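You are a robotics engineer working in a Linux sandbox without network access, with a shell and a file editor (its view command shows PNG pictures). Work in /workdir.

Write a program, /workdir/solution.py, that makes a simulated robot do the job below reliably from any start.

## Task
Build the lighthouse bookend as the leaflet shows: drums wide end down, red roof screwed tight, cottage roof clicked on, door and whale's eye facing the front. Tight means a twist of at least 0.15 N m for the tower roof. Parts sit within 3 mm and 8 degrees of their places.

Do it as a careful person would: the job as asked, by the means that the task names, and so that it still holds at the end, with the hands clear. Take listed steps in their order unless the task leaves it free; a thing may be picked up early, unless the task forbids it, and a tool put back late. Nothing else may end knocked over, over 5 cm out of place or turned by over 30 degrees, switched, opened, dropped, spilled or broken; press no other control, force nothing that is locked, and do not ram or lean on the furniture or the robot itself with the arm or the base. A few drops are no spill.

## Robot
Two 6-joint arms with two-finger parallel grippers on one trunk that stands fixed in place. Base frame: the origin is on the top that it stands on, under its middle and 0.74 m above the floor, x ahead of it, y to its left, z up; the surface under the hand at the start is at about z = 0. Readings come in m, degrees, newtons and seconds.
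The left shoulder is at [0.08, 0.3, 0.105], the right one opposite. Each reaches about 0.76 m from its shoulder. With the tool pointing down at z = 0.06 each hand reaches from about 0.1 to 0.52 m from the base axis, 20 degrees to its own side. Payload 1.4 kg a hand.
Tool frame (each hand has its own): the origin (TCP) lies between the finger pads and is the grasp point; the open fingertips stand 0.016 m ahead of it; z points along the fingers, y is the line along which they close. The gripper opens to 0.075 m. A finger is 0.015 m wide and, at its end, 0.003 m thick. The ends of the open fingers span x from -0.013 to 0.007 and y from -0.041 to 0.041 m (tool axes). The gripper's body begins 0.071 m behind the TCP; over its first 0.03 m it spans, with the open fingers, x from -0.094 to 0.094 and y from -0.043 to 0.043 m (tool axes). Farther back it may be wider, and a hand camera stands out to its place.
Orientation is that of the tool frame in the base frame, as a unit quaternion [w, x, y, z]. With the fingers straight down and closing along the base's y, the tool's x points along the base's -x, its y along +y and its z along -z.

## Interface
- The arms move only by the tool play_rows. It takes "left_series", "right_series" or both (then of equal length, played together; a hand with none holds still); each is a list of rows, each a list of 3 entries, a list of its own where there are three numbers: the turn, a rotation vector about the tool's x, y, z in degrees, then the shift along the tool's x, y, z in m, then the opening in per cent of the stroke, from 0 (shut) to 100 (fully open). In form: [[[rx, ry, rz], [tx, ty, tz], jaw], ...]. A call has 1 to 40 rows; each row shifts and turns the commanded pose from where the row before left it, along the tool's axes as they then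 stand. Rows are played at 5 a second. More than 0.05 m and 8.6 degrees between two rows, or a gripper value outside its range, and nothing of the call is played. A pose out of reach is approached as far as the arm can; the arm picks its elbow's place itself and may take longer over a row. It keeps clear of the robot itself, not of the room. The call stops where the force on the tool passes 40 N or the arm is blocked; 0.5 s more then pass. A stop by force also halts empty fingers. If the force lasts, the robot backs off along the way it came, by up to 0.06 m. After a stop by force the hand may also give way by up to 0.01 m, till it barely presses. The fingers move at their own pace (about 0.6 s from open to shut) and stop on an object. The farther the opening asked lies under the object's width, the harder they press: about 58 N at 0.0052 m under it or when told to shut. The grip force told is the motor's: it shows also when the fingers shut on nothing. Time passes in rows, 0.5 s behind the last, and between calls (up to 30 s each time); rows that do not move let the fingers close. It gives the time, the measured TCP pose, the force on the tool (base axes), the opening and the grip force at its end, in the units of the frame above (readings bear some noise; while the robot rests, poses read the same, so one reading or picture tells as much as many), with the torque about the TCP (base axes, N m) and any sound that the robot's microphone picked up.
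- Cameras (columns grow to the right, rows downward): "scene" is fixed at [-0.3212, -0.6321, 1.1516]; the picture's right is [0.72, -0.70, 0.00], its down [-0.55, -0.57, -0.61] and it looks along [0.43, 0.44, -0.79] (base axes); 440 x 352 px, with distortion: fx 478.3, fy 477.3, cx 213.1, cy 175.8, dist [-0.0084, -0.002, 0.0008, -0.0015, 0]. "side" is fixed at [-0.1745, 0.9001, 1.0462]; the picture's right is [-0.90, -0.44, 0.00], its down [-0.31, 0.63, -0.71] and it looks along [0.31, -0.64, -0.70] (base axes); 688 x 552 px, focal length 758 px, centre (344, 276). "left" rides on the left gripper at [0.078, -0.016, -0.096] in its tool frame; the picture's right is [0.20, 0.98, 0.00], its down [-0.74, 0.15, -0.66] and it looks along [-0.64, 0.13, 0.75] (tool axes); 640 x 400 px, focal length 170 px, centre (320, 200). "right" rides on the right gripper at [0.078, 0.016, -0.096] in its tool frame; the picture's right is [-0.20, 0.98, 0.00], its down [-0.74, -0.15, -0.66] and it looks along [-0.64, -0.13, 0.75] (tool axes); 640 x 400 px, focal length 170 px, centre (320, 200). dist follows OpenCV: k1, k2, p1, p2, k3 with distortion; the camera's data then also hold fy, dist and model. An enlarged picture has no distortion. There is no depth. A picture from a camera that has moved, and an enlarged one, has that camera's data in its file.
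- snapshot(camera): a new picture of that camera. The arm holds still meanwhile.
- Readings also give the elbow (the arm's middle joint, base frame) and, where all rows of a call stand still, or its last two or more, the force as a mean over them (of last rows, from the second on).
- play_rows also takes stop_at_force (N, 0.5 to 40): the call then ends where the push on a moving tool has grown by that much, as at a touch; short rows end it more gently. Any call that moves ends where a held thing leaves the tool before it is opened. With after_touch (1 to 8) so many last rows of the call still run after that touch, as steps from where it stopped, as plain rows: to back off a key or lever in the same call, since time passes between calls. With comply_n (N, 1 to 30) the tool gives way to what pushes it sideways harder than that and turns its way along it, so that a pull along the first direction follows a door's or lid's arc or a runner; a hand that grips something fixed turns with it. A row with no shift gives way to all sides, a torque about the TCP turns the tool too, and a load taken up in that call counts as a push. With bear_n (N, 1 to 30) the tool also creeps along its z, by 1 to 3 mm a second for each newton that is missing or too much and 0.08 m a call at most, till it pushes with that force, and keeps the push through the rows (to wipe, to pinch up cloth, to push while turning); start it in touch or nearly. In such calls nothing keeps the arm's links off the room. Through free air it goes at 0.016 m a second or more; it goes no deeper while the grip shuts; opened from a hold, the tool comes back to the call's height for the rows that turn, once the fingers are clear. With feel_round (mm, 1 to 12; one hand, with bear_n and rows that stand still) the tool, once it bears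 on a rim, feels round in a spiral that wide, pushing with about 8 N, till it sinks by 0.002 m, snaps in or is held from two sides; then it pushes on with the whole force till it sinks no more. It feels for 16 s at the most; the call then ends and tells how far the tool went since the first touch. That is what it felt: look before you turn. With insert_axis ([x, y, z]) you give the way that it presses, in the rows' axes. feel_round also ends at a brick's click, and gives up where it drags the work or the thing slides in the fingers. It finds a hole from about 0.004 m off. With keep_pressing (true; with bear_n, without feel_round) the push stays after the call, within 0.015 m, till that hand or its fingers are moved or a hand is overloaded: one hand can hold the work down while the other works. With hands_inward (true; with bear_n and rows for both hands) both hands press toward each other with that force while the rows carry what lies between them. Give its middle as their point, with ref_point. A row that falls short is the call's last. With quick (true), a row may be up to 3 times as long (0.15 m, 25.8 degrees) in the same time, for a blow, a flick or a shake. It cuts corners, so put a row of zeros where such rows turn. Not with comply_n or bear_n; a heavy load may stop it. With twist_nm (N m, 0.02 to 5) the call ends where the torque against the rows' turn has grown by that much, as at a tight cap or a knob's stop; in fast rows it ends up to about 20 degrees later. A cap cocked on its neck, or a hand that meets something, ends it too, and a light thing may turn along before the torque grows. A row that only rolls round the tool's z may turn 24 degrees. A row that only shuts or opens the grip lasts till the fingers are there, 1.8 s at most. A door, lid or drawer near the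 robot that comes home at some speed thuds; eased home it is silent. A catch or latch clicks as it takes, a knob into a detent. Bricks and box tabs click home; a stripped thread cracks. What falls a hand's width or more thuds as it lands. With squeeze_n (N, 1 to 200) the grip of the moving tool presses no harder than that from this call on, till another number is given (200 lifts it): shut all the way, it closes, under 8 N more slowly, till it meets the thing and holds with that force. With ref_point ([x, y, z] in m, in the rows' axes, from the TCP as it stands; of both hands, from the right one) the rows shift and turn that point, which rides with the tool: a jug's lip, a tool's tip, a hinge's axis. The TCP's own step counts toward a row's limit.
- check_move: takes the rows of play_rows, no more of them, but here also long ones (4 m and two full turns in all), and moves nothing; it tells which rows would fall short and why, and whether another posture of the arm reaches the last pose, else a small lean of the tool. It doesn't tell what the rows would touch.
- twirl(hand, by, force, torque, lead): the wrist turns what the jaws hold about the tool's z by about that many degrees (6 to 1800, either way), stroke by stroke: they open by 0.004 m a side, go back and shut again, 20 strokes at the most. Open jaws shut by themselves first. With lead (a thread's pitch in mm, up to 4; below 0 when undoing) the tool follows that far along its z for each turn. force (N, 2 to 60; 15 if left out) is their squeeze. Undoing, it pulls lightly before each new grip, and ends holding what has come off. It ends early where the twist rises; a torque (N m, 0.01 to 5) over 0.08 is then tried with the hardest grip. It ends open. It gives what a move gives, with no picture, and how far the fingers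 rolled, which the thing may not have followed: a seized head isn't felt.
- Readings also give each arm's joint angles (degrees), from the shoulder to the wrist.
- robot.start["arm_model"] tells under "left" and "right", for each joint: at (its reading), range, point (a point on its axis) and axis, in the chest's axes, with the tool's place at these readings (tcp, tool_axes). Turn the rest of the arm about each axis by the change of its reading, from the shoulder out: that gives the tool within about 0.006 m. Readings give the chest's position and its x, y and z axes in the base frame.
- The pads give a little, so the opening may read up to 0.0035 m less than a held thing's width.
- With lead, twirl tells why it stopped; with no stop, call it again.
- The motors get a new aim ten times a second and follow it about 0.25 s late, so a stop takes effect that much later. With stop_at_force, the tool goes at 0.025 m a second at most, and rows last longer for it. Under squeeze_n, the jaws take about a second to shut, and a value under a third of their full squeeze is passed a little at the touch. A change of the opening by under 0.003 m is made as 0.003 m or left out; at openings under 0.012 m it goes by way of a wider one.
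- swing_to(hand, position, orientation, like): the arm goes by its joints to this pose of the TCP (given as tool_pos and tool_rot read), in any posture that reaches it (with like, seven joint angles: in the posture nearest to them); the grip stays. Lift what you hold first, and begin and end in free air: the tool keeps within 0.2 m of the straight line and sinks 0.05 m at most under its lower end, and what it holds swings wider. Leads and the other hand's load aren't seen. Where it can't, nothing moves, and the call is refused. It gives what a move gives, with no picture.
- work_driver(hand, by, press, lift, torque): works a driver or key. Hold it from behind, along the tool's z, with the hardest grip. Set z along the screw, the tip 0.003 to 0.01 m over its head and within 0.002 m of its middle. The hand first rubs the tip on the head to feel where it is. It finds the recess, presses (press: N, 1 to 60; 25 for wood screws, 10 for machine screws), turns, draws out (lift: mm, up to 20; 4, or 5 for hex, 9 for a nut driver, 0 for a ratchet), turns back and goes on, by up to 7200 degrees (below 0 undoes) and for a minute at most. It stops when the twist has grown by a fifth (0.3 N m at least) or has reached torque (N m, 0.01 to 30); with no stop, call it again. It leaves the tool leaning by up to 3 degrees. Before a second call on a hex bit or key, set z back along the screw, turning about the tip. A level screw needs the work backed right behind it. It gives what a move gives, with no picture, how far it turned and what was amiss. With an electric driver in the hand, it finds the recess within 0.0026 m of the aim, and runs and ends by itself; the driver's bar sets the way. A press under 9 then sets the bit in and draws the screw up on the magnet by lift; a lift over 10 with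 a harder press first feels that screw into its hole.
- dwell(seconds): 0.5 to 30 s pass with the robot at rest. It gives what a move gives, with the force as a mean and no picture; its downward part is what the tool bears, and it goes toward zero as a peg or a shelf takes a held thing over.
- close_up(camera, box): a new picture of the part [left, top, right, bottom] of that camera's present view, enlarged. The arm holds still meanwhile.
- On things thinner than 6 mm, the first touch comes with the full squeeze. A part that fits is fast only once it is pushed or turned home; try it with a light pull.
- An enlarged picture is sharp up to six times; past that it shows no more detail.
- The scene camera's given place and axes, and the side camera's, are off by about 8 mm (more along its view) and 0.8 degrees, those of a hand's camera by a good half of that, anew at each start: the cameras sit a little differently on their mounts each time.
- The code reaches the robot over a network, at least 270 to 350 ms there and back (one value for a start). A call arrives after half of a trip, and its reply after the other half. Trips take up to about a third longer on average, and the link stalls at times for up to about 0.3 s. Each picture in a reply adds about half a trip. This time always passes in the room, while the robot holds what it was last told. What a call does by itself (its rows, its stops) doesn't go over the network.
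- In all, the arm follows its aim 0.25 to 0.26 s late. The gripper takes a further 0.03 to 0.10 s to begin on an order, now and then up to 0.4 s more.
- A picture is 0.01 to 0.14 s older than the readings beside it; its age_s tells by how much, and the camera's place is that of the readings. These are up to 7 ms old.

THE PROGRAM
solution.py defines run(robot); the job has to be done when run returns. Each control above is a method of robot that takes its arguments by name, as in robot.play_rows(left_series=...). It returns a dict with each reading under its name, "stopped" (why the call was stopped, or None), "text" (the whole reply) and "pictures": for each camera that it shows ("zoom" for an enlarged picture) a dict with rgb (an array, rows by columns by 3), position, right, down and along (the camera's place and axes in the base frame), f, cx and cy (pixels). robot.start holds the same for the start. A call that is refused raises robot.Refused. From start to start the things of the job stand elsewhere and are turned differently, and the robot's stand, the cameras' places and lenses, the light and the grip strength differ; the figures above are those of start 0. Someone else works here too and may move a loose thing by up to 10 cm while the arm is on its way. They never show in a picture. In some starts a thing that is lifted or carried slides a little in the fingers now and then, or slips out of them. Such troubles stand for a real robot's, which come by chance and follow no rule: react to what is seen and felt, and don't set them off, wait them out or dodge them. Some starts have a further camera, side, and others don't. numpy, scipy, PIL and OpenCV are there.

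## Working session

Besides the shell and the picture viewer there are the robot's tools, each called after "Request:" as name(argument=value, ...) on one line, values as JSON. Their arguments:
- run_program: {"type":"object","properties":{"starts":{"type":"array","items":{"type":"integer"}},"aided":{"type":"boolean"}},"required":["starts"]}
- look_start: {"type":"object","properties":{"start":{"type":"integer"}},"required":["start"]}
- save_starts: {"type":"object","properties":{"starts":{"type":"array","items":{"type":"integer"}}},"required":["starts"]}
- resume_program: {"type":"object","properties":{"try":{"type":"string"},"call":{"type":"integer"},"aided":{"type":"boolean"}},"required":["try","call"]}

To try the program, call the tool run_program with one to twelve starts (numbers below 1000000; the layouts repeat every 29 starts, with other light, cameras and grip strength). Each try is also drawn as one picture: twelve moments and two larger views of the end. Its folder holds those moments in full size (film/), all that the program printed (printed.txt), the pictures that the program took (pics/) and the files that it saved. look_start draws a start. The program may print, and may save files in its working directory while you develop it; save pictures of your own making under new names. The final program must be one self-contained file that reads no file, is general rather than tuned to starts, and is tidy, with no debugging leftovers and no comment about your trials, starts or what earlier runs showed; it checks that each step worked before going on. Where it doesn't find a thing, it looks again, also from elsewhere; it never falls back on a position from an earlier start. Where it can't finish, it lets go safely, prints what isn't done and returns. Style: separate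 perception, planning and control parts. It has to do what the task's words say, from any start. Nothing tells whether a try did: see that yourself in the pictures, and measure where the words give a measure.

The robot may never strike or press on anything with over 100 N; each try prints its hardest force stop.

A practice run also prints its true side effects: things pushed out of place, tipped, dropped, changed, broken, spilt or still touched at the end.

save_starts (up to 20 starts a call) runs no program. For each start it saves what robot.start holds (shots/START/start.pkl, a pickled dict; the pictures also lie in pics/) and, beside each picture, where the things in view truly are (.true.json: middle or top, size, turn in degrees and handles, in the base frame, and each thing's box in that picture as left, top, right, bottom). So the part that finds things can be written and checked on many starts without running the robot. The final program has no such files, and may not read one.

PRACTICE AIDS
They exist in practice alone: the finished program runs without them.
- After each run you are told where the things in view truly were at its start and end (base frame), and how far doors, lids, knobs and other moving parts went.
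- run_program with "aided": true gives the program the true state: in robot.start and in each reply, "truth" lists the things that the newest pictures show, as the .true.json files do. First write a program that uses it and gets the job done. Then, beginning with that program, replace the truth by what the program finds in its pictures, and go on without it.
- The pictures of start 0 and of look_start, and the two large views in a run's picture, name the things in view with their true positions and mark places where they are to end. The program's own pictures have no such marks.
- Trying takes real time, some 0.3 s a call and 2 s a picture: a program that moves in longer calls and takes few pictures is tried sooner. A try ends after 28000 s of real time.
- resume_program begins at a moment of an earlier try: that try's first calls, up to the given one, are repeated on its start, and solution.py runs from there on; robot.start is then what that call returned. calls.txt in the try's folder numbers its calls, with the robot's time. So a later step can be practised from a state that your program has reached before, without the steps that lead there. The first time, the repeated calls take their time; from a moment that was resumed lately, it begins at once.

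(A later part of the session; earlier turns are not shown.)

```bash
cd /workdir && cat src/job.py
```

```text
from arm import *
from collections import Counter
from itertools import islice

SURVEY = [(-50, 0), (-35, -90), (0, 0), (35, 90), (55, 0)]
SQUEEZE, FULL_SQUEEZE = 30, 200
TWIST = 0.28
MOST_GOES = 10


class Job:
    """Takes the steps of the leaflet one by one, and checks each."""

    def __init__(self, robot):
        self.robot = robot
        self.scene = Scene(robot.start)
        self.planner = Planner(self.scene)
        self.arms = {hand: Arm(robot, hand, self.scene) for hand in HANDS}
        self.mounted = set()
        self.lost_at = {}
        self.attempt = None
        self.goes_in_hand = 0
        self.base_missed = False
        self.tight = False

    # Getting about

    def move(self, arm, goal):
        for route in islice(self.planner.routes(arm.hand, arm.joints, goal, arm.gap), 8):
            if arm.can_travel(route):
                return arm.travel(route)
        raise Setback('the arm finds no way')

    def park(self, arm):
        if np.abs(arm.joints - PARKED[arm.hand]).max() > 0.2:
            self.move(arm, PARKED[arm.hand])

    def go(self, arm, goal):
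        """Takes the hand to a posture by a clear route; the other arm makes room first."""
        for other in self.arms.values():
            if other is not arm:
                self.park(other)
        self.move(arm, goal)

    def approach(self, arm, T):
        """Goes to a pose. Near the base it first looks from above whether the base is still where it was."""
        goal, before = ik(arm.hand, T), self.scene.poses[BASE]
        if margin(goal) < 0:
            raise Setback('a pose is out of reach')
        if np.linalg.norm(T[:2, 3] - before[:2, 3]) < 0.3 and T[2, 3] < ROD_TOP:
            self.go(arm, self.planner.overlook(arm.hand, goal))
            view = arm.view()
            if view.shows(inv(view.camera) @ before, DECK * UP):
                self.scene.find_base(view)
            if pose_gap(before, self.scene.poses[BASE]) > 0.015:
                return False
        self.go(arm, goal)
        return True

    # Looking

    def look_round(self, arm):
        """Looks for the base and all loose parts from where the hand is. Gives the view."""
        scene, view = self.scene, arm.view()
        if arm.hand not in self.mounted and scene.calibrate_fingers(view):
            self.mounted.add(arm.hand)
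        fit = scene.find_base(view)
        log('survey', arm.hand, arm.hand in self.mounted, fit and fit.quality, np.degrees(scene.calibration.errors(arm.hand)[0]), scene.calibration.errors(arm.hand)[1] * 1e3)  # DEV
        if arm.hand in scene.calibrated:
            held = [part for part, _ in scene.held.values()]
            scene.find_parts(view, [part for part in PARTS if part not in scene.seated + held])
            scene.ground.see(view)
        return view

    def survey(self):
        """Raises both hands and looks all over the table with each."""
        for arm in self.arms.values():
            heading = arm.joints[0]
            arm.line(pose(tool_rot(heading, 0.5), arm.tool[:3, 3] + rot_z(heading) @ [-0.03, 0, 0.12]), 0.02)
            arm.travel([PARKED[arm.hand]])
        for arm in self.arms.values():
            postures = survey_postures(arm.hand, SURVEY)
            spare = survey_postures(arm.hand, [(-75, 45), (-75, -45), (-25, 45), (-25, -45), (15, -45)])
            while postures:
                arm.travel([postures[0]])
                self.look_round(arm)
                if arm.hand in self.scene.calibrated:
                    postures.pop(0)
                elif spare:
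                    postures = postures[1:2] + [spare.pop(0)] + postures[2:] + postures[:1]
                else:
                    break
            arm.travel([PARKED[arm.hand]])
        log('found', np.array([self.scene.merit.get(p, 0) for p in PARTS]), len(self.scene.unsure))  # DEV
        if BASE not in self.scene.poses:
            raise Setback('the base is nowhere to be seen')

    def tour(self, postures):
        """Takes the empty hands to these postures in turn, and gives each arm as it has got there."""
        for hand, q in postures:
            arm = self.arms[hand]
            if hand not in self.scene.held:
                arm.jaw = 100.0
            try:
                self.go(arm, q)
            except Setback:
                continue
            yield arm

    def hunt(self, part, place=None):
        """Looks for a part or the base from more and more places, until it is found."""
        scene = self.scene
        log('HUNT', part.name, place)  # DEV
        near = [] if place is None else self.planner.vantages(place)[:4]
        for arm in self.tour(near * (part is not BASE) + [(hand, q) for hand in HANDS for q in survey_postures(hand, SURVEY)]):
            view = self.look_round(arm)
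            if view.base is not None if part is BASE else part in scene.poses and part not in scene.unsure:
                return
            if part is not BASE and part not in scene.poses and view.base is not None and self.sits(part, view):
                return scene.set_seated(part)
        raise Setback(f'the {part.name} is nowhere to be seen')

    def measure(self, arm, part, turn):
        """Looks at the held part and the base in one picture. Gives the tool's pose that seats it, and how far off it is."""
        scene, view = self.scene, arm.view()
        picture = scene.see_held(view)
        if picture is None:
            raise Setback(f'the {part.name} is not seen in the fingers')
        fit = scene.find_base(view, [picture])
        keep('base', view.last, [(built_shape(tuple(scene.seated)), view.basefit.T)], view.own())  # DEV
        if fit is None:
            log('  no base', view.basefit.quality)  # DEV
            self.base_missed = True
            raise Setback('the base is not in sight')
        seat, grasp = view.camera @ fit.T @ part.seat, scene.held[arm.hand][1]
        miss = inv(seat) @ view.camera @ view.tool @ grasp
        turn = pose(rot_z(turn if part.turns else yaw_of(miss)))
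        log('  aim', fit.quality, mm(miss @ inv(turn)), 'entry %.0f' % (threading_height(part) * 1e3), tru('base'), tru(part.name))  # DEV
        return seat @ turn @ inv(grasp), miss @ inv(turn)

    # Taking and setting down

    def hold_on(self, arm, part):
        if arm.gap < 0.6 * min(width for width in part.widths if width):
            raise Setback(f'the {part.name} has slipped from the fingers')

    def come_over(self, part):
        """Brings a hand over the part and has a close look; plans anew where the part is not as it was.

        Gives the leg to go, or None where the part turns out to be on its seat."""
        scene = self.scene
        for _ in range(6):
            if part not in scene.poses or part in scene.unsure:
                self.hunt(part, scene.poses[part][:3, 3] if part in scene.poses else self.lost_at.get(part))
            if part in scene.seated:
                return None
            before, leg = scene.poses[part], self.planner.next_leg(part)
            if leg is None:
                self.lost_at[part] = before[:3, 3]
                scene.forget(part)
                raise Setback(f'the {part.name} cannot be reached')
            arm, grip = self.arms[leg.grasp.hand], grip_pose(part, *leg.grasp[1:])
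            log('PICK', part.name, leg.grasp.hand, round(np.degrees(leg.grasp.lean)), leg.grasp.step, leg.cost)  # DEV
            self.attempt = (arm.hand, before @ grip)
            arm.jaw = 100 * opening(part, leg.grasp.step) / OPEN
            if not self.approach(arm, raised(before @ grip, LIFT)):
                continue
            view = arm.view()
            if not scene.find_again(part, view, 0.035):
                self.lost_at[part] = before[:3, 3]
                scene.forget(part)
                scene.find_parts(view, [part])
                continue
            scene.ground.see(view)
            T, gap = scene.poses[part] @ grip, opening(part, leg.grasp.step)
            cost = self.planner.cost(self.planner.space_at(part, scene.poses[part], False), arm.hand, part, T, gap, False)
            if part not in scene.unsure and pose_gap(before, scene.poses[part]) < 0.04 and cost < leg.cost + 0.7:
                if arm.can_travel([ik(arm.hand, raised(T, height)) for height in (LIFT, LIFT / 2, 0.0)]):
                    return leg
                self.planner.failed.append((arm.hand, T))
        raise Setback(f'no hand gets over the {part.name}')

    def take(self, part, grasp):
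        """Grips the part under the hand and lifts it."""
        scene, arm, grip = self.scene, self.arms[grasp.hand], grip_pose(part, *grasp[1:])
        clear = part.height - part.tips + 0.006
        for _ in range(3):
            before = scene.poses[part]
            arm.line(raised(before @ grip, clear), rest=1)
            if not scene.find_again(part, arm.view(), 0.008):
                raise Setback(f'the {part.name} is no longer under the hand')
            if pose_gap(raised(scene.poses[part] @ grip, clear), arm.tool) < 0.006:
                break
        goal = scene.poses[part] @ grip
        arm.line(raised(goal, clear - 0.002))
        short = arm.settle(goal, 0.0013)
        log('  at part', short * 1e3, mm(inv(goal) @ arm.tool), np.array(arm.read('ft_force')))  # DEV
        if short > 0.006:
            raise Setback(f'the fingers do not get down beside the {part.name}')
        arm.grip(0, squeeze_n=SQUEEZE)
        log('  gripped', arm.gap * 1e3, arm.read('gripper_force'), mm(inv(goal) @ arm.tool))  # DEV
        if abs(arm.gap + 0.001 - part.width(grasp.step * STEP)) > 0.004:
            raise Setback(f'the fingers did not close on the {part.name} as they should')
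        scene.held[arm.hand] = (part, inv(arm.tool) @ scene.poses[part])
        scene.forget(part)
        arm.line(raised(goal, LIFT), 0.008)
        self.hold_on(arm, part)
        if scene.see_held(arm.view()) is None:
            raise Setback(f'the {part.name} is not seen in the fingers')

    def let_go(self, arm, rise):
        """Opens the fingers a little and draws the hand straight up."""
        arm.grip(arm.gap + 0.011)
        self.scene.held.pop(arm.hand, None)
        arm.rise(rise)

    def set_down(self, arm, part, goal):
        """Stands the held part on the table."""
        scene = self.scene
        self.attempt = (arm.hand, goal @ inv(scene.held[arm.hand][1]))
        if not self.approach(arm, raised(self.attempt[1], LIFT)):
            raise Setback('the base does not stay in its place')
        self.hold_on(arm, part)
        scene.see_held(arm.view())
        T = goal @ inv(scene.held[arm.hand][1])
        arm.line(raised(T, 0.014), 0.006)
        if not arm.touch_down(0.04):
            raise Setback(f'the {part.name} finds no ground')
        self.hold_on(arm, part)
        place = arm.tool @ scene.held[arm.hand][1]
        log('  set down', mm(inv(goal) @ place))  # DEV
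        self.let_go(arm, LIFT)
        scene.poses[part] = upright(*place[:3, 3], yaw_of(place) if part.turns else 0.0)
        scene.find_again(part, arm.view(), 0.015)

    # Building

    def come_to_seat(self, arm, part):
        """Brings the held part over its seat. Gives how it is turned there and the aim, or None where this grip won't do."""
        scene, entry = self.scene, threading_height(part)
        for _ in range(4):
            before, seat = scene.poses[BASE], self.planner.seat(part)
            cost, goal = self.planner.best_turn(arm.hand, seat, arm.gap + 0.019, True)
            log('PUT', cost)  # DEV
            if cost == np.inf:
                return None
            self.attempt = (arm.hand, goal @ inv(scene.held[arm.hand][1]))
            if self.approach(arm, raised(self.attempt[1], entry + HOVER)):
                self.hold_on(arm, part)
                turn = yaw_of(inv(seat) @ goal)
                aim, _ = self.measure(arm, part, turn)
                if pose_gap(before, scene.poses[BASE]) < 0.02 and pose_gap(aim, self.attempt[1]) < 0.03:
                    return turn, aim
        raise Setback('the base does not stay in its place')

    def steer(self, arm, goal):
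        """Where to aim so that the held part makes up for most of its way to where the tool's pose `goal` would have it."""
        grasp = self.scene.held[arm.hand][1]
        now, told, wanted = (T @ grasp for T in (arm.tool, arm.aim, goal))
        return pose(wanted[:3, :3], told[:3, 3] + (wanted - now)[:3, 3] * [0.75, 0.75, 1.0]) @ inv(grasp)

    def line_up(self, arm, part, turn, aim):
        """Brings the held part down to just above what it goes on or in, and mends the aim step by step."""
        entry = threading_height(part)
        for height in (0.010, 0.005, 0.002, 0.002, 0.002):
            arm.swirl(self.steer(arm, raised(aim, entry + height)), (0.003, 0.002), 11)
            self.hold_on(arm, part)
            aim, miss = self.measure(arm, part, turn)
            if height < 0.003 and np.linalg.norm(miss[:2, 3]) < 0.0012:
                break
        return aim

    def insert(self, arm, part, turn, aim):
        """Lowers the held part onto its seat, rubbing it in; where it bears on a rim, lifts it and tries in wider circles."""
        entry, arm.clicks = threading_height(part), 0
        for width in (1.0, 1.25, 1.5):
            aim = self.line_up(arm, part, turn, aim)
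            goal = self.steer(arm, raised(aim, entry - 0.006))
            for _ in range(2):
                arm.swirl(goal, width * np.array([0.0015, 0.0022, 0.0028, 0.003, 0.002]), 30)
                self.hold_on(arm, part)
                aim, miss = self.measure(arm, part, turn)
                if not -0.0035 < miss[2, 3] - entry < 0.004:
                    break
                goal = self.steer(arm, raised(aim, miss[2, 3]))
            if (self.push_home if part.turns else self.slide_down)(arm, part, turn, aim, miss):
                return
            arm.line(raised(arm.aim, aim[2, 3] + entry + 0.014 - arm.aim[2, 3]), 0.006)
            if miss[2, 3] > entry + 0.004:
                break
        raise Setback(f'the {part.name} does not go onto its seat')

    def push_home(self, arm, part, turn, aim, miss):
        """Presses the whale, the cottage or its roof home, harder each time. Tells whether it went."""
        arm.grip(0, squeeze_n=FULL_SQUEEZE)
        for force in (6, 22, 28, 30) if part is COTTAGE_ROOF else (8, 16, 24):
            entered = miss[2, 3] < threading_height(part) - 0.002
            if not entered and (force > 10 or np.linalg.norm(miss[:2, 3]) > 0.0012):
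                break
            if force > 10 or miss[2, 3] > 0.002:
                arm.press(force)
                aim, miss = self.measure(arm, part, turn)
            if miss[2, 3] < 0.0012 + 0.001 * bool(arm.clicks) and (arm.clicks or part is not COTTAGE_ROOF):
                return True
        return False

    def slide_down(self, arm, part, turn, aim, miss):
        """Takes a part of the tower down the rod as far as the hand can follow. Tells whether it is on the rod."""
        sunk = threading_height(part) - miss[2, 3]
        if part is TOWER_ROOF:
            return sunk > 0.003 and np.linalg.norm(miss[:2, 3]) < 0.002
        if sunk < 0.0035:
            return False
        start = arm.tool[2, 3]
        arm.line(raised(aim, release_height(part, aim)), 0.005, rest=1)
        return start - arm.tool[2, 3] > min(0.008, start - arm.aim[2, 3] - 0.004)

    def sits(self, part, view):
        """Tells whether this view shows the part on its seat, the right way round."""
        off = self.scene.off_seat(part, view)
        if off is None:
            return False
        slack = 0.006 if part is TOWER_ROOF and not self.tight else 0.0022
        turned = part.turns and abs(yaw_of(off)) > 0.12
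        return bool(np.linalg.norm(off[:2, 3]) < 0.0027 and -0.0025 < off[2, 3] < slack and off[2, 2] > 0.99 and not turned)

    def confirm(self, arm, part):
        """Checks, from several sides if need be, that a part that was let go sits on its seat."""
        sits = self.sits(part, arm.view())
        if part in RINGS:
            arm.rise(ROD_TOP + 0.025 - arm.aim[2, 3])
        place = self.planner.seat(part)[:3, 3]
        if not (sits or any(self.sits(part, other.view()) for other in self.tour(self.planner.vantages(place)[:4]))):
            self.lost_at[part] = place
            raise Setback(f'the {part.name} is not on its seat')
        self.scene.set_seated(part)

    def build_in(self, part):
        """One go at getting a part onto its seat, or onto a spot from which that can be done."""
        if not self.scene.held:
            leg, self.goes_in_hand = self.come_over(part), 0
            if leg is None:
                return
            self.take(part, leg.grasp)
            if np.linalg.norm(leg.goal[:3, 3] - self.planner.seat(part)[:3, 3]) > 0.03:
                return self.set_down(self.arms[leg.grasp.hand], part, leg.goal)
        arm = self.arms[next(iter(self.scene.held))]
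        self.goes_in_hand += 1
        plan = self.come_to_seat(arm, part) if self.goes_in_hand <= 2 else None
        if plan is None:
            return self.put_by(arm)
        self.insert(arm, part, *plan)
        self.let_go(arm, 0.03)
        self.confirm(arm, part)

    def put_by(self, arm):
        """Sets down what the hand holds on a free spot."""
        part, _ = self.scene.held[arm.hand]
        goal = self.planner.resting_place(arm.hand, arm.gap + 0.011)
        if goal is None:
            raise Setback(f'there is no place to set the {part.name} down')
        self.set_down(arm, part, goal)

    def tighten(self):
        """Screws the roof down stroke by stroke, till it sits on the lantern and takes the twist twice running."""
        scene, part = self.scene, TOWER_ROOF
        cost, grasp, sweep = self.planner.stroke(self.planner.seat(part))
        log('SCREW', cost, grasp, np.degrees(sweep))  # DEV
        if cost == np.inf:
            raise Setback('no hand can turn the tower roof')
        arm, grip, before = self.arms[grasp.hand], grip_pose(part, *grasp[1:]), scene.poses[BASE]
        self.attempt = (arm.hand, self.planner.seat(part) @ grip)
        arm.jaw = 100 * opening(part, 0) / OPEN
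        self.go(arm, ik(arm.hand, raised(self.attempt[1], HOVER + 0.01)))
        stops = 0
        for stroke in range(int(5 * 2 * np.pi / sweep) + 4):
            view = arm.view()
            off = scene.off_seat(part, view)
            if off is None or pose_gap(before, scene.poses[BASE]) > 0.02:
                self.base_missed = view.base is None
                raise Setback('the tower roof is not where it was')
            if stops >= 2:
                break
            axis = (view.camera @ view.base @ part.seat @ off)[:3, 3]
            goal = upright(*axis, yaw_of(self.planner.seat(part))) @ grip
            if stroke == 0:
                arm.line(raised(goal, 0.03))
            arm.settle(goal, 0.0012)
            arm.grip(0, squeeze_n=FULL_SQUEEZE)
            if abs(arm.gap + 0.001 - part.width(0)) > 0.004:
                raise Setback('the fingers did not close on the tower roof as they should')
            start = arm.aim
            arm.line(raised(start, -0.002))
            free = arm.swivel(axis, -sweep, 0.09, twist_nm=TWIST)
            stops = stops + 1 if not free and 'torque' in str(arm.reply['stopped']) else 0
            turned = (yaw_of(start @ inv(arm.aim)) + 1) % (2 * np.pi) - 1
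            log('  stroke', free, np.degrees(turned), np.array(arm.read('torque')), extra(arm.reply))  # DEV
            arm.grip(0.046)
            arm.swivel(axis, turned, 0.13)
        arm.rise(0.04)
        self.tight = stops >= 2 and off[2, 3] < 0.001
        if not self.tight:
            raise Setback('the tower roof is not tight')

    def review(self):
        """Looks over the island once more; a part that is no longer on its seat has to be put on again."""
        doubtful = [WHALE, COTTAGE_ROOF]
        for arm in self.tour(self.planner.vantages(self.planner.seat(COTTAGE_ROOF)[:3, 3])[:6]):
            view = arm.view()
            doubtful = [part for part in doubtful if not self.sits(part, view)]
            if not doubtful:
                return
        for part in doubtful:
            self.lost_at[part] = self.planner.seat(part)[:3, 3]
            self.scene.seated.remove(part)
            self.scene.forget(part)
        raise Setback(f'the {doubtful[0].name} is no longer on its seat')

    # Setbacks and the whole

    def withdraw(self):
        """Takes the hands out of the work, and finds out what they still hold."""
        scene = self.scene
        if self.attempt:
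            self.planner.failed.append(self.attempt)
        self.attempt = None
        for arm in self.arms.values():
            part, _ = scene.held.get(arm.hand, (None, None))
            if part is None and arm.jaw == 0:
                arm.grip(arm.gap + 0.011)
            by_rod = np.linalg.norm(arm.tool[:2, 3] - self.planner.seat(TOWER_ROOF)[:2, 3]) < 0.05
            arm.rise((ROD_TOP + 0.035 if by_rod else 0.1) - arm.tool[2, 3])
            if part and arm.gap < 0.004:
                log('LOST', part.name, arm.gap, tru(part.name))  # DEV
                self.lost_at[part] = at_height(arm.tool[:2, 3], 0.0)
                del scene.held[arm.hand]
                arm.grip(OPEN)

    def recover(self):
        """After a setback: withdraws, and looks for the base if it was missed."""
        self.withdraw()
        if self.base_missed:
            self.hunt(BASE)
        self.base_missed = False

    def remaining(self):
        return [part for part in PARTS if part not in self.scene.seated]

    def work(self):
        """Does the next open step again and again, till all is done or one step has taken too many goes."""
        goes, set_back = Counter(), False
        while True:
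            step = (self.remaining() + ['tighten'] * (not self.tight) + ['review'])[0]
            goes[step] += 1
            if goes[step] > MOST_GOES:
                raise Setback('a step has failed too often')
            try:
                if set_back:
                    self.recover()
                set_back = False
                if step == 'review':
                    return self.review()
                self.tighten() if step == 'tighten' else self.build_in(step)
            except (Setback, self.robot.Refused) as why:
                log('SETBACK', why)  # DEV
                print('Setback:', why)
                set_back = True

    def finish(self):
        """Sets down what is still held and takes the hands clear."""
        for arm in self.arms.values():
            for _ in range(3 * (BASE in self.scene.poses)):
                try:
                    if self.attempt:
                        self.withdraw()
                    if arm.hand in self.scene.held:
                        self.put_by(arm)
                    self.park(arm)
                    break
                except (Setback, self.robot.Refused) as why:
                    print('Setback:', why)


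def run(robot):
    robot = Spy(robot)  # DEV
    job = Job(robot)
    try:
        job.survey()
        job.work()
        job.attempt = None
    except (Setback, robot.Refused) as why:
        print('Stopped:', why)
    job.finish()
    undone = [f'the {part.name} is not in place' for part in job.remaining()] + ['the tower roof is not tight'] * (not job.tight)
    print('Not done: ' + '; '.join(undone) if undone else 'The bookend is built.')
```

```bash
cd /workdir && cat src/kin.py src/solid.py src/shapes.py
```

```text
import numpy as np
from scipy.spatial.transform import Rotation

UP = np.array([0.0, 0.0, 1.0])


def unit(v):
    v = np.asarray(v, float)
    return v / np.linalg.norm(v, axis=-1, keepdims=True)


def rot(vector):
    return Rotation.from_rotvec(vector).as_matrix()


def rotvec(R):
    return Rotation.from_matrix(R).as_rotvec()


def rot_x(angle):
    c, s = np.cos(angle), np.sin(angle)
    return np.array([[1.0, 0, 0], [0, c, -s], [0, s, c]])


def rot_y(angle):
    c, s = np.cos(angle), np.sin(angle)
    return np.array([[c, 0, s], [0, 1.0, 0], [-s, 0, c]])


def rot_z(angle):
    c, s = np.cos(angle), np.sin(angle)
    return np.array([[c, -s, 0], [s, c, 0], [0, 0, 1.0]])


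def pose(R=None, p=(0, 0, 0)):
    T = np.eye(4)
    if R is not None:
        T[:3, :3] = R
    T[:3, 3] = p
    return T


def upright(x, y, z, yaw):
    return pose(rot_z(yaw), [x, y, z])


def yaw_of(T):
    return float(np.arctan2(T[1, 0], T[0, 0]))


def moved(T, by):
    return pose(T[:3, :3], T[:3, 3] + by)


def raised(T, height):
    return moved(T, height * UP)


def inv(T):
    return pose(T[:3, :3].T, -T[:3, :3].T @ T[:3, 3])


def apply(T, points):
    return np.asarray(points) @ T[:3, :3].T + T[:3, 3]


def twist(T):
    """A pose as six numbers: its turn and its shift."""
    return np.concatenate([rotvec(T[:3, :3]), T[:3, 3]])


def nudge(T, change):
    return T @ pose(rot(change[:3]), change[3:])


def pose_gap(A, B):
    """How far two poses are apart, a radian counting as 0.1 m."""
    return float(np.linalg.norm(twist(inv(A) @ B) * [0.1, 0.1, 0.1, 1, 1, 1]))


def adjoint(T):
    """Carries a small motion (turn, shift) from the frame T into the frame that T is given in."""
    R, p = T[:3, :3], T[:3, 3]
    return np.block([[R, np.zeros((3, 3))], [np.cross(p, R.T).T, R]])


# A posture is six angles: turntable, shoulder, elbow, wrist pitch, wrist yaw and roll.
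HANDS = ('left', 'right')
ROOT = {'left': np.array([0.06, 0.3, 0.105]), 'right': np.array([0.06, -0.3, 0.105])}
SHOULDER, UPPER_ARM, FOREARM, WRIST, TOOL = np.array([[0.02, 0, 0], [0, 0, 0.264], [0.245, 0, 0.06], [0.074, 0, 0],
                                                      [0.1663, 0, -0.044]])
TOOL_AXES = rot_y(np.pi / 2)
STRAIGHT = -np.arctan2(FOREARM[0], FOREARM[2])
LOWEST = np.array([*np.radians([-148, -88]), STRAIGHT, *np.radians([-88, -88, -118])])
HIGHEST = np.radians([148, 118, 85, 88, 88, 118])


def tool_rot(heading, lean):
    """Fingers down, leaning by `lean` towards `heading`, the camera on the far side from it."""
    return rot_z(heading) @ rot_y(np.pi - lean)


def chain(hand, q):
    """The places of the shoulder, the elbow and the two wrist joints, and the tool's pose."""
    R, places = np.eye(3), [ROOT[hand]]
    for turn, angle, link in zip((rot_z, rot_y, rot_y, rot_y), q, (SHOULDER, UPPER_ARM, FOREARM, WRIST)):
        R = R @ turn(angle)
        places.append(places[-1] + R @ link)
    R = R @ rot_z(q[4]) @ rot_x(q[5])
    return places[1:], pose(R @ TOOL_AXES, places[-1] + R @ TOOL)


def fk(hand, q):
    return chain(hand, q)[1]


def ik(hand, T):
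    """The posture for a pose of the tool. Out of reach, its elbow is bent back beyond straight."""
    R = T[:3, :3] @ TOOL_AXES.T
    x, y, z = T[:3, 3] - R @ TOOL - ROOT[hand]
    azimuth = np.arctan2(y, x)
    M = rot_z(-azimuth) @ R
    pitch = np.arctan2(-M[2, 0], M[0, 0])
    out, up = np.hypot(x, y) - SHOULDER[0] - WRIST[0] * np.cos(pitch), z + WRIST[0] * np.sin(pitch)
    upper, fore = UPPER_ARM[2], np.hypot(FOREARM[0], FOREARM[2])
    cosine = (out ** 2 + up ** 2 - upper ** 2 - fore ** 2) / (2 * upper * fore)
    bend = np.arccos(max(cosine, -1)) if cosine <= 1 else -np.arccosh(cosine)
    shoulder = np.arctan2(out, up) - np.arctan2(fore * np.sin(bend), upper + fore * np.cos(bend))
    return np.array([azimuth, shoulder, bend + STRAIGHT, pitch - shoulder - bend - STRAIGHT,
                     np.arcsin(np.clip(M[1, 0], -1, 1)), np.arctan2(-M[1, 2], M[1, 1])])


def margin(q):
    """How far a posture is from the nearest joint limit."""
    return float(np.minimum(q - LOWEST, HIGHEST - q).min())


def reading_of(reply, hand):
    """The tool's pose as a reply of the robot tells it."""
    return pose(Rotation.from_quat(np.roll(reply[f'{hand}_tool_rot'], -1)).as_matrix(), reply[f'{hand}_tool_pos'])


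def camera_of(picture):
    """The pose of a picture's camera as the robot tells it."""
    return pose(Rotation.from_matrix(np.array([picture['right'], picture['down'], picture['along']]).T).as_matrix(), picture['position'])
from kin import *
import cv2
from copy import copy
from functools import lru_cache
from scipy.spatial import ConvexHull

MATERIALS = ['any', 'table', 'tray', 'wood', 'sea', 'red', 'white', 'grey', 'black', 'yellow', 'teal', 'navy', 'green',
             'plain']
MAT = {name: i for i, name in enumerate(MATERIALS)}


class Solid:
    """A convex body: its bounding planes and the edges between them."""

    def __init__(self, points, material, decal=None, edges=True):
        points = np.asarray(points, float)
        hull = ConvexHull(points)
        self.material = MAT[material]
        self.points = points[hull.vertices]
        self.centre = (self.points.min(0) + self.points.max(0)) / 2
        self.radius = np.linalg.norm(self.points - self.centre, axis=1).max()
        faces = hull.equations
        self.planes = faces[np.unique(np.round(faces, 5) + 0.0, axis=0, return_index=True)[1]]
        rows = []
        for i, (corners, beside) in enumerate(zip(hull.simplices, hull.neighbors)):
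            for k, j in enumerate(beside):
                flatness = faces[i, :3] @ faces[j, :3]
                if j < i or flatness > 0.99999 or not edges:
                    continue
                first, second = faces[i, :3], faces[j, :3]
                if decal is not None:
                    if max(first @ decal, second @ decal) < 0.99:
                        continue
                    first = second = np.asarray(decal, float)
                a, b = np.delete(corners, k)
                rows.append([*points[a], *points[b], *first, *second, flatness < 0.85])
        self.edges = np.array(rows).reshape(-1, 13)

    def shifted(self, by):
        twin = copy(self)
        twin.points, twin.centre = self.points + by, self.centre + by
        twin.planes = np.column_stack([self.planes[:, :3], self.planes[:, 3] - self.planes[:, :3] @ by])
        twin.edges = self.edges + np.concatenate([by, by, np.zeros(7)])
        return twin

    def hit(self, eye, rays):
        """Distance along each ray at which it enters the body (inf for a miss), and the face met."""
        depth, face = np.full(len(rays), np.inf), np.zeros((len(rays), 3))
        to = self.centre - eye
        near = np.flatnonzero(to @ to - (rays @ to) ** 2 < self.radius ** 2)
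        if len(near):
            slope = rays[near] @ self.planes[:, :3].T
            slope[np.abs(slope) < 1e-12] = 1e-12
            t = -(self.planes[:, :3] @ eye + self.planes[:, 3]) / slope
            entries = np.where(slope < 0, t, -np.inf)
            enter, leave = entries.max(1), np.where(slope > 0, t, np.inf).min(1)
            met = (enter < leave) & (enter > 0)
            depth[near[met]] = enter[met]
            face[near[met]] = self.planes[entries.argmax(1)[met], :3]
        return depth, face


def box(x, y, z, material, **kw):
    return Solid([[a, b, c] for a in x for b in y for c in z], material, **kw)


def lathe(profile, material, at=(0, 0), sides=36, **kw):
    turn = np.arange(sides) * 2 * np.pi / sides
    grow = 2 / (1 + np.cos(np.pi / sides))
    return Solid([[at[0] + grow * r * np.cos(a), at[1] + grow * r * np.sin(a), z] for r, z in profile for a in turn],
                 material, **kw)


def slab(outline, axis, span, material, **kw):
    """A flat outline drawn out along one axis."""
    return Solid([np.insert(np.array(p, float), axis, s) for p in outline for s in span], material, **kw)


class Shape:
    def __init__(self, solids):
        self.solids = solids
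        self.edges = np.vstack([s.edges for s in solids])
        self.owner = np.concatenate([np.full(len(s.edges), i) for i, s in enumerate(solids)])
        self.points = np.vstack([s.points for s in solids])

    def cast(self, T, rays, skip=None):
        """Depth, material and face normal met by the camera's rays; T is the shape's pose in the camera."""
        eye, local = inv(T)[:3, 3], rays @ T[:3, :3]
        depth, material, face = np.full(len(rays), np.inf), np.zeros(len(rays), int), np.zeros((len(rays), 3))
        for i, solid in enumerate(self.solids):
            d, n = solid.hit(eye, local)
            if skip is not None:
                d[skip == i] = np.inf
            nearer = d < depth
            depth[nearer], material[nearer], face[nearer] = d[nearer], solid.material, n[nearer]
        return depth, material, face


def cast_all(things, rays):
    depth, material = np.full(len(rays), np.inf), np.zeros(len(rays), int)
    for shape, T in things:
        d, m, _ = shape.cast(T, rays)
        material[d < depth] = m[d < depth]
        depth = np.minimum(depth, d)
    return depth, material
from solid import *

MM = 0.001
FRONT = np.array([0.0, -1.0, 0.0])

# The base's own frame: x along it with the upright at -x, the front at -y, the origin under its middle.
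DECK, ROD_TOP = 0.024, 0.166
ROD, SLOT, PEGS = np.array([-0.022, 0.018]), np.array([0.040, -0.038]), np.array([0.066, 0.026])
TRAY_FLOOR = 0.006


def base_shape(rod=True):
    arc = [(side * (30 + 30 * np.cos(a)), 100.4 + 30 * np.sin(a)) for side in (-1, 1) for a in np.linspace(0, np.pi / 2, 7)]
    return Shape([
        box((-0.0965, 0.112), (-0.06, 0.06), (0.0064, DECK), 'sea'),
        box((-0.1116, 0.1116), (-0.0596, 0.0596), (0.0018, 0.0064), 'plain'),
        slab(np.array(arc + [(-60, 6.4), (60, 6.4)]) * MM, 0, (-0.112, -0.0965), 'wood'),
        *[lathe([(0.004, DECK), (0.004, ROD_TOP - 0.003), (0.002, ROD_TOP - 0.0005)], 'plain', ROD, 20)] * rod,
        box(SLOT[0] + [-0.0122, 0.0122], SLOT[1] + [-0.0062, 0.0062], (DECK, DECK + 5e-5), 'plain', decal=UP),
        *[lathe([(0.003, DECK), (0.003, DECK + 0.0113)], 'wood', PEGS + [dx, 0], 20) for dx in (-0.012, 0.012)]])


def ring_shape(material, foot, top, height, bevel=0.0006):
    profile = [(foot - bevel, 0), (foot, bevel), (top, height - bevel), (top - bevel, height)]
    return Shape([lathe(profile, material, sides=40),
                  lathe([(0.0043, height), (0.0043, height + 5e-5)], 'plain', sides=20, decal=UP)])


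def tower_roof_shape():
    return Shape([lathe([(0.0165, 0), (0.0166, 0.0104)], 'red', sides=40),
                  lathe([(0.0166, 0.0104), (0.0021, 0.0255)], 'red', sides=40),
                  lathe([(0.0033, 0.0255), (0.0033, 0.0275), (0.002, 0.0307), (0.0005, 0.0316)], 'plain', sides=16)])


def cottage_shape():
    wall = (-0.01605, -0.016)
    return Shape([box((-0.022, 0.022), (-0.016, 0.016), (0, 0.0258), 'white'),
                  lathe([(0.003, 0.0258), (0.003, 0.0323)], 'wood', sides=20),
                  box((-0.005, 0.005), wall, (0.0004, 0.0188), 'green', decal=FRONT),
                  *[box((side * 0.009, side * 0.0171), wall, (0.0107, 0.0198), 'navy', decal=FRONT) for side in (-1, 1)]])


def cottage_roof_shape():
    return Shape([box((-0.025, 0.025), (-0.0191, 0.0191), (0, 0.0085), 'teal'),
                  slab([(-0.0191, 0.0085), (0.0191, 0.0085), (0, 0.0218)], 0, (-0.025, 0.025), 'teal')])


def whale_shape():
    """Origin under the middle of the tenon, tail towards +x, painted side towards -y."""
    body = [(-27.4, 12), (-28.1, 16.9), (-27.4, 22.8), (-24.8, 28.1), (-19.2, 33.1), (-12.8, 35.9), (-5.9, 36.5), (1, 35.8),
            (6.9, 32.9), (11.1, 29.5), (15.6, 22.3), (16.5, 12)]
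    stem = [(12.6, 12), (19.8, 12), (26.9, 30.4), (21.6, 30.4), (15.6, 22.3)]
    fluke = [(21.6, 30.4), (26.9, 30.4), (32.9, 37.8), (15.7, 37.8)]
    belly = [(-27.4, 12), (-27.4, 14.5), (-20, 16.6), (-10, 17.2), (0, 15.8), (8.4, 12)]
    eye = [(-16.3 + 2.45 * np.cos(a), 25.9 + 2.45 * np.sin(a)) for a in np.arange(14) * np.pi / 7]
    pieces = [np.array(piece) * MM for piece in (body, stem, fluke)]
    return Shape([*[slab(piece, 1, (-0.00605, 0.00605), 'wood') for piece in pieces],
                  *[slab(piece, 1, (-0.00609, -0.00605), 'navy', edges=False) for piece in pieces],
                  slab(np.array(belly) * MM, 1, (-0.00613, -0.00605), 'plain', edges=False),
                  slab(np.array(eye) * MM, 1, (-0.00613, -0.00605), 'plain', decal=FRONT),
                  box((-0.012, 0.012), (-0.006, 0.006), (0, 0.012), 'wood', edges=False)])


@lru_cache(maxsize=None)
def finger_shape(gap_mm):
    """Both fingers in the tool frame. A section is z, x from, x to, the inner face's offset and the thickness."""
    sections = np.array([(16, -0.4, 5.7, 0.4, 2.4), (14.8, -5.8, 6.4, 0, 3.0), (-11.7, -29.1, 6.4, 0.8, 6.7),
                         (-50, -73.4, 6.2, 4.7, 18.8), (-64, -90, 6.2, 5.5, 20)])
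    solids = []
    for side in (-1, 1):
        corners = [[(x, side * (gap_mm / 2 + inner + t), z) for x in (x0, x1) for t in (0, thick)]
                   for z, x0, x1, inner, thick in sections]
        solids += [Solid(np.vstack(corners[a:b]) * MM, 'black', edges=a < 3) for a, b in ((0, 3), (2, 4), (3, 5))]
    return Shape(solids)


class Part:
    """A piece of the kit. Its frame has z up and its origin under its middle.

    seat: its origin on the finished base; turns: how many ways round it fits (0 for any);
    widths: across and along it, where it may be pinched; tips: the height of the fingertips on it.
    """

    def __init__(self, name, shape, colours, seat, turns, widths, tips):
        self.name, self.shape, self.colours = name, shape, [MAT[c] for c in colours]
        self.seat, self.turns, self.widths, self.tips = pose(None, seat), turns, widths, tips
        self.height = shape.points[:, 2].max()
        self.radius = np.hypot(*shape.points[:, :2].T).max()
        self.middle = np.array([0, 0, self.height / 2])

    def width(self, heading):
        """The width between the fingers of a hand with this heading, or 0 where it can't be pinched so."""
        quarters = heading / (np.pi / 2)
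        if not self.turns:
            return self.widths[0]
        return self.widths[round(quarters) % 2] if abs(quarters - round(quarters)) < 0.1 else 0.0

    def symmetry(self, steps):
        """The turns that leave it as it is, in so many steps to the circle."""
        return range(0, steps, steps // self.turns if self.turns else 1)


def tower_parts():
    parts, level = [], DECK
    for name, colour, foot, top, height, bevel in [
            ('rock disc', 'grey', 28, 27, 14, 0.9), ('large red drum', 'red', 25, 22.75, 24, 0.6),
            ('large white drum', 'white', 22.75, 20.5, 24, 0.6), ('small red drum', 'red', 20.5, 18.75, 20, 0.6),
            ('small white drum', 'white', 18.75, 17, 20, 0.6), ('gallery disc', 'black', 23, 23, 11, 0.6),
            ('lantern drum', 'yellow', 13, 13, 20, 0.6)]:
        shape = ring_shape(colour, foot * MM, top * MM, height * MM, bevel * MM)
        parts.append(Part(name, shape, [colour], [*ROD, level], 0, [(foot + top) * MM], max(2.5, height / 2 - 4) * MM))
        level += height * MM
    return parts, Part('tower roof', tower_roof_shape(), ['red'], [*ROD, level], 0, [0.033], 0.002)


BASE = Part('base', base_shape(), ['sea'], [0, 0, 0], 1, None, None)
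WHALE = Part('whale', whale_shape(), ['wood', 'navy'], [*SLOT, DECK - 0.012], 1, [0.012, 0.0], 0.018)
WHALE_IN_STAND = Shape([*WHALE.shape.solids, box((-0.03, 0.03), (-0.018, 0.018), (-0.002, 0.012), 'wood')])
COTTAGE = Part('cottage', cottage_shape(), ['white'], [*PEGS, DECK], 1, [0.032, 0.044], 0.009)
COTTAGE_ROOF = Part('cottage roof', cottage_roof_shape(), ['teal'], [*PEGS, DECK + 0.026], 2, [0.038, 0.050], 0.002)
RINGS, TOWER_ROOF = tower_parts()
PARTS = [WHALE, COTTAGE, COTTAGE_ROOF, *RINGS, TOWER_ROOF]


@lru_cache(maxsize=None)
def built_shape(seated, rod=True):
    """The base with these parts on it."""
    return Shape(base_shape(rod).solids + [solid.shifted(part.seat[:3, 3]) for part in seated for solid in part.shape.solids])
```

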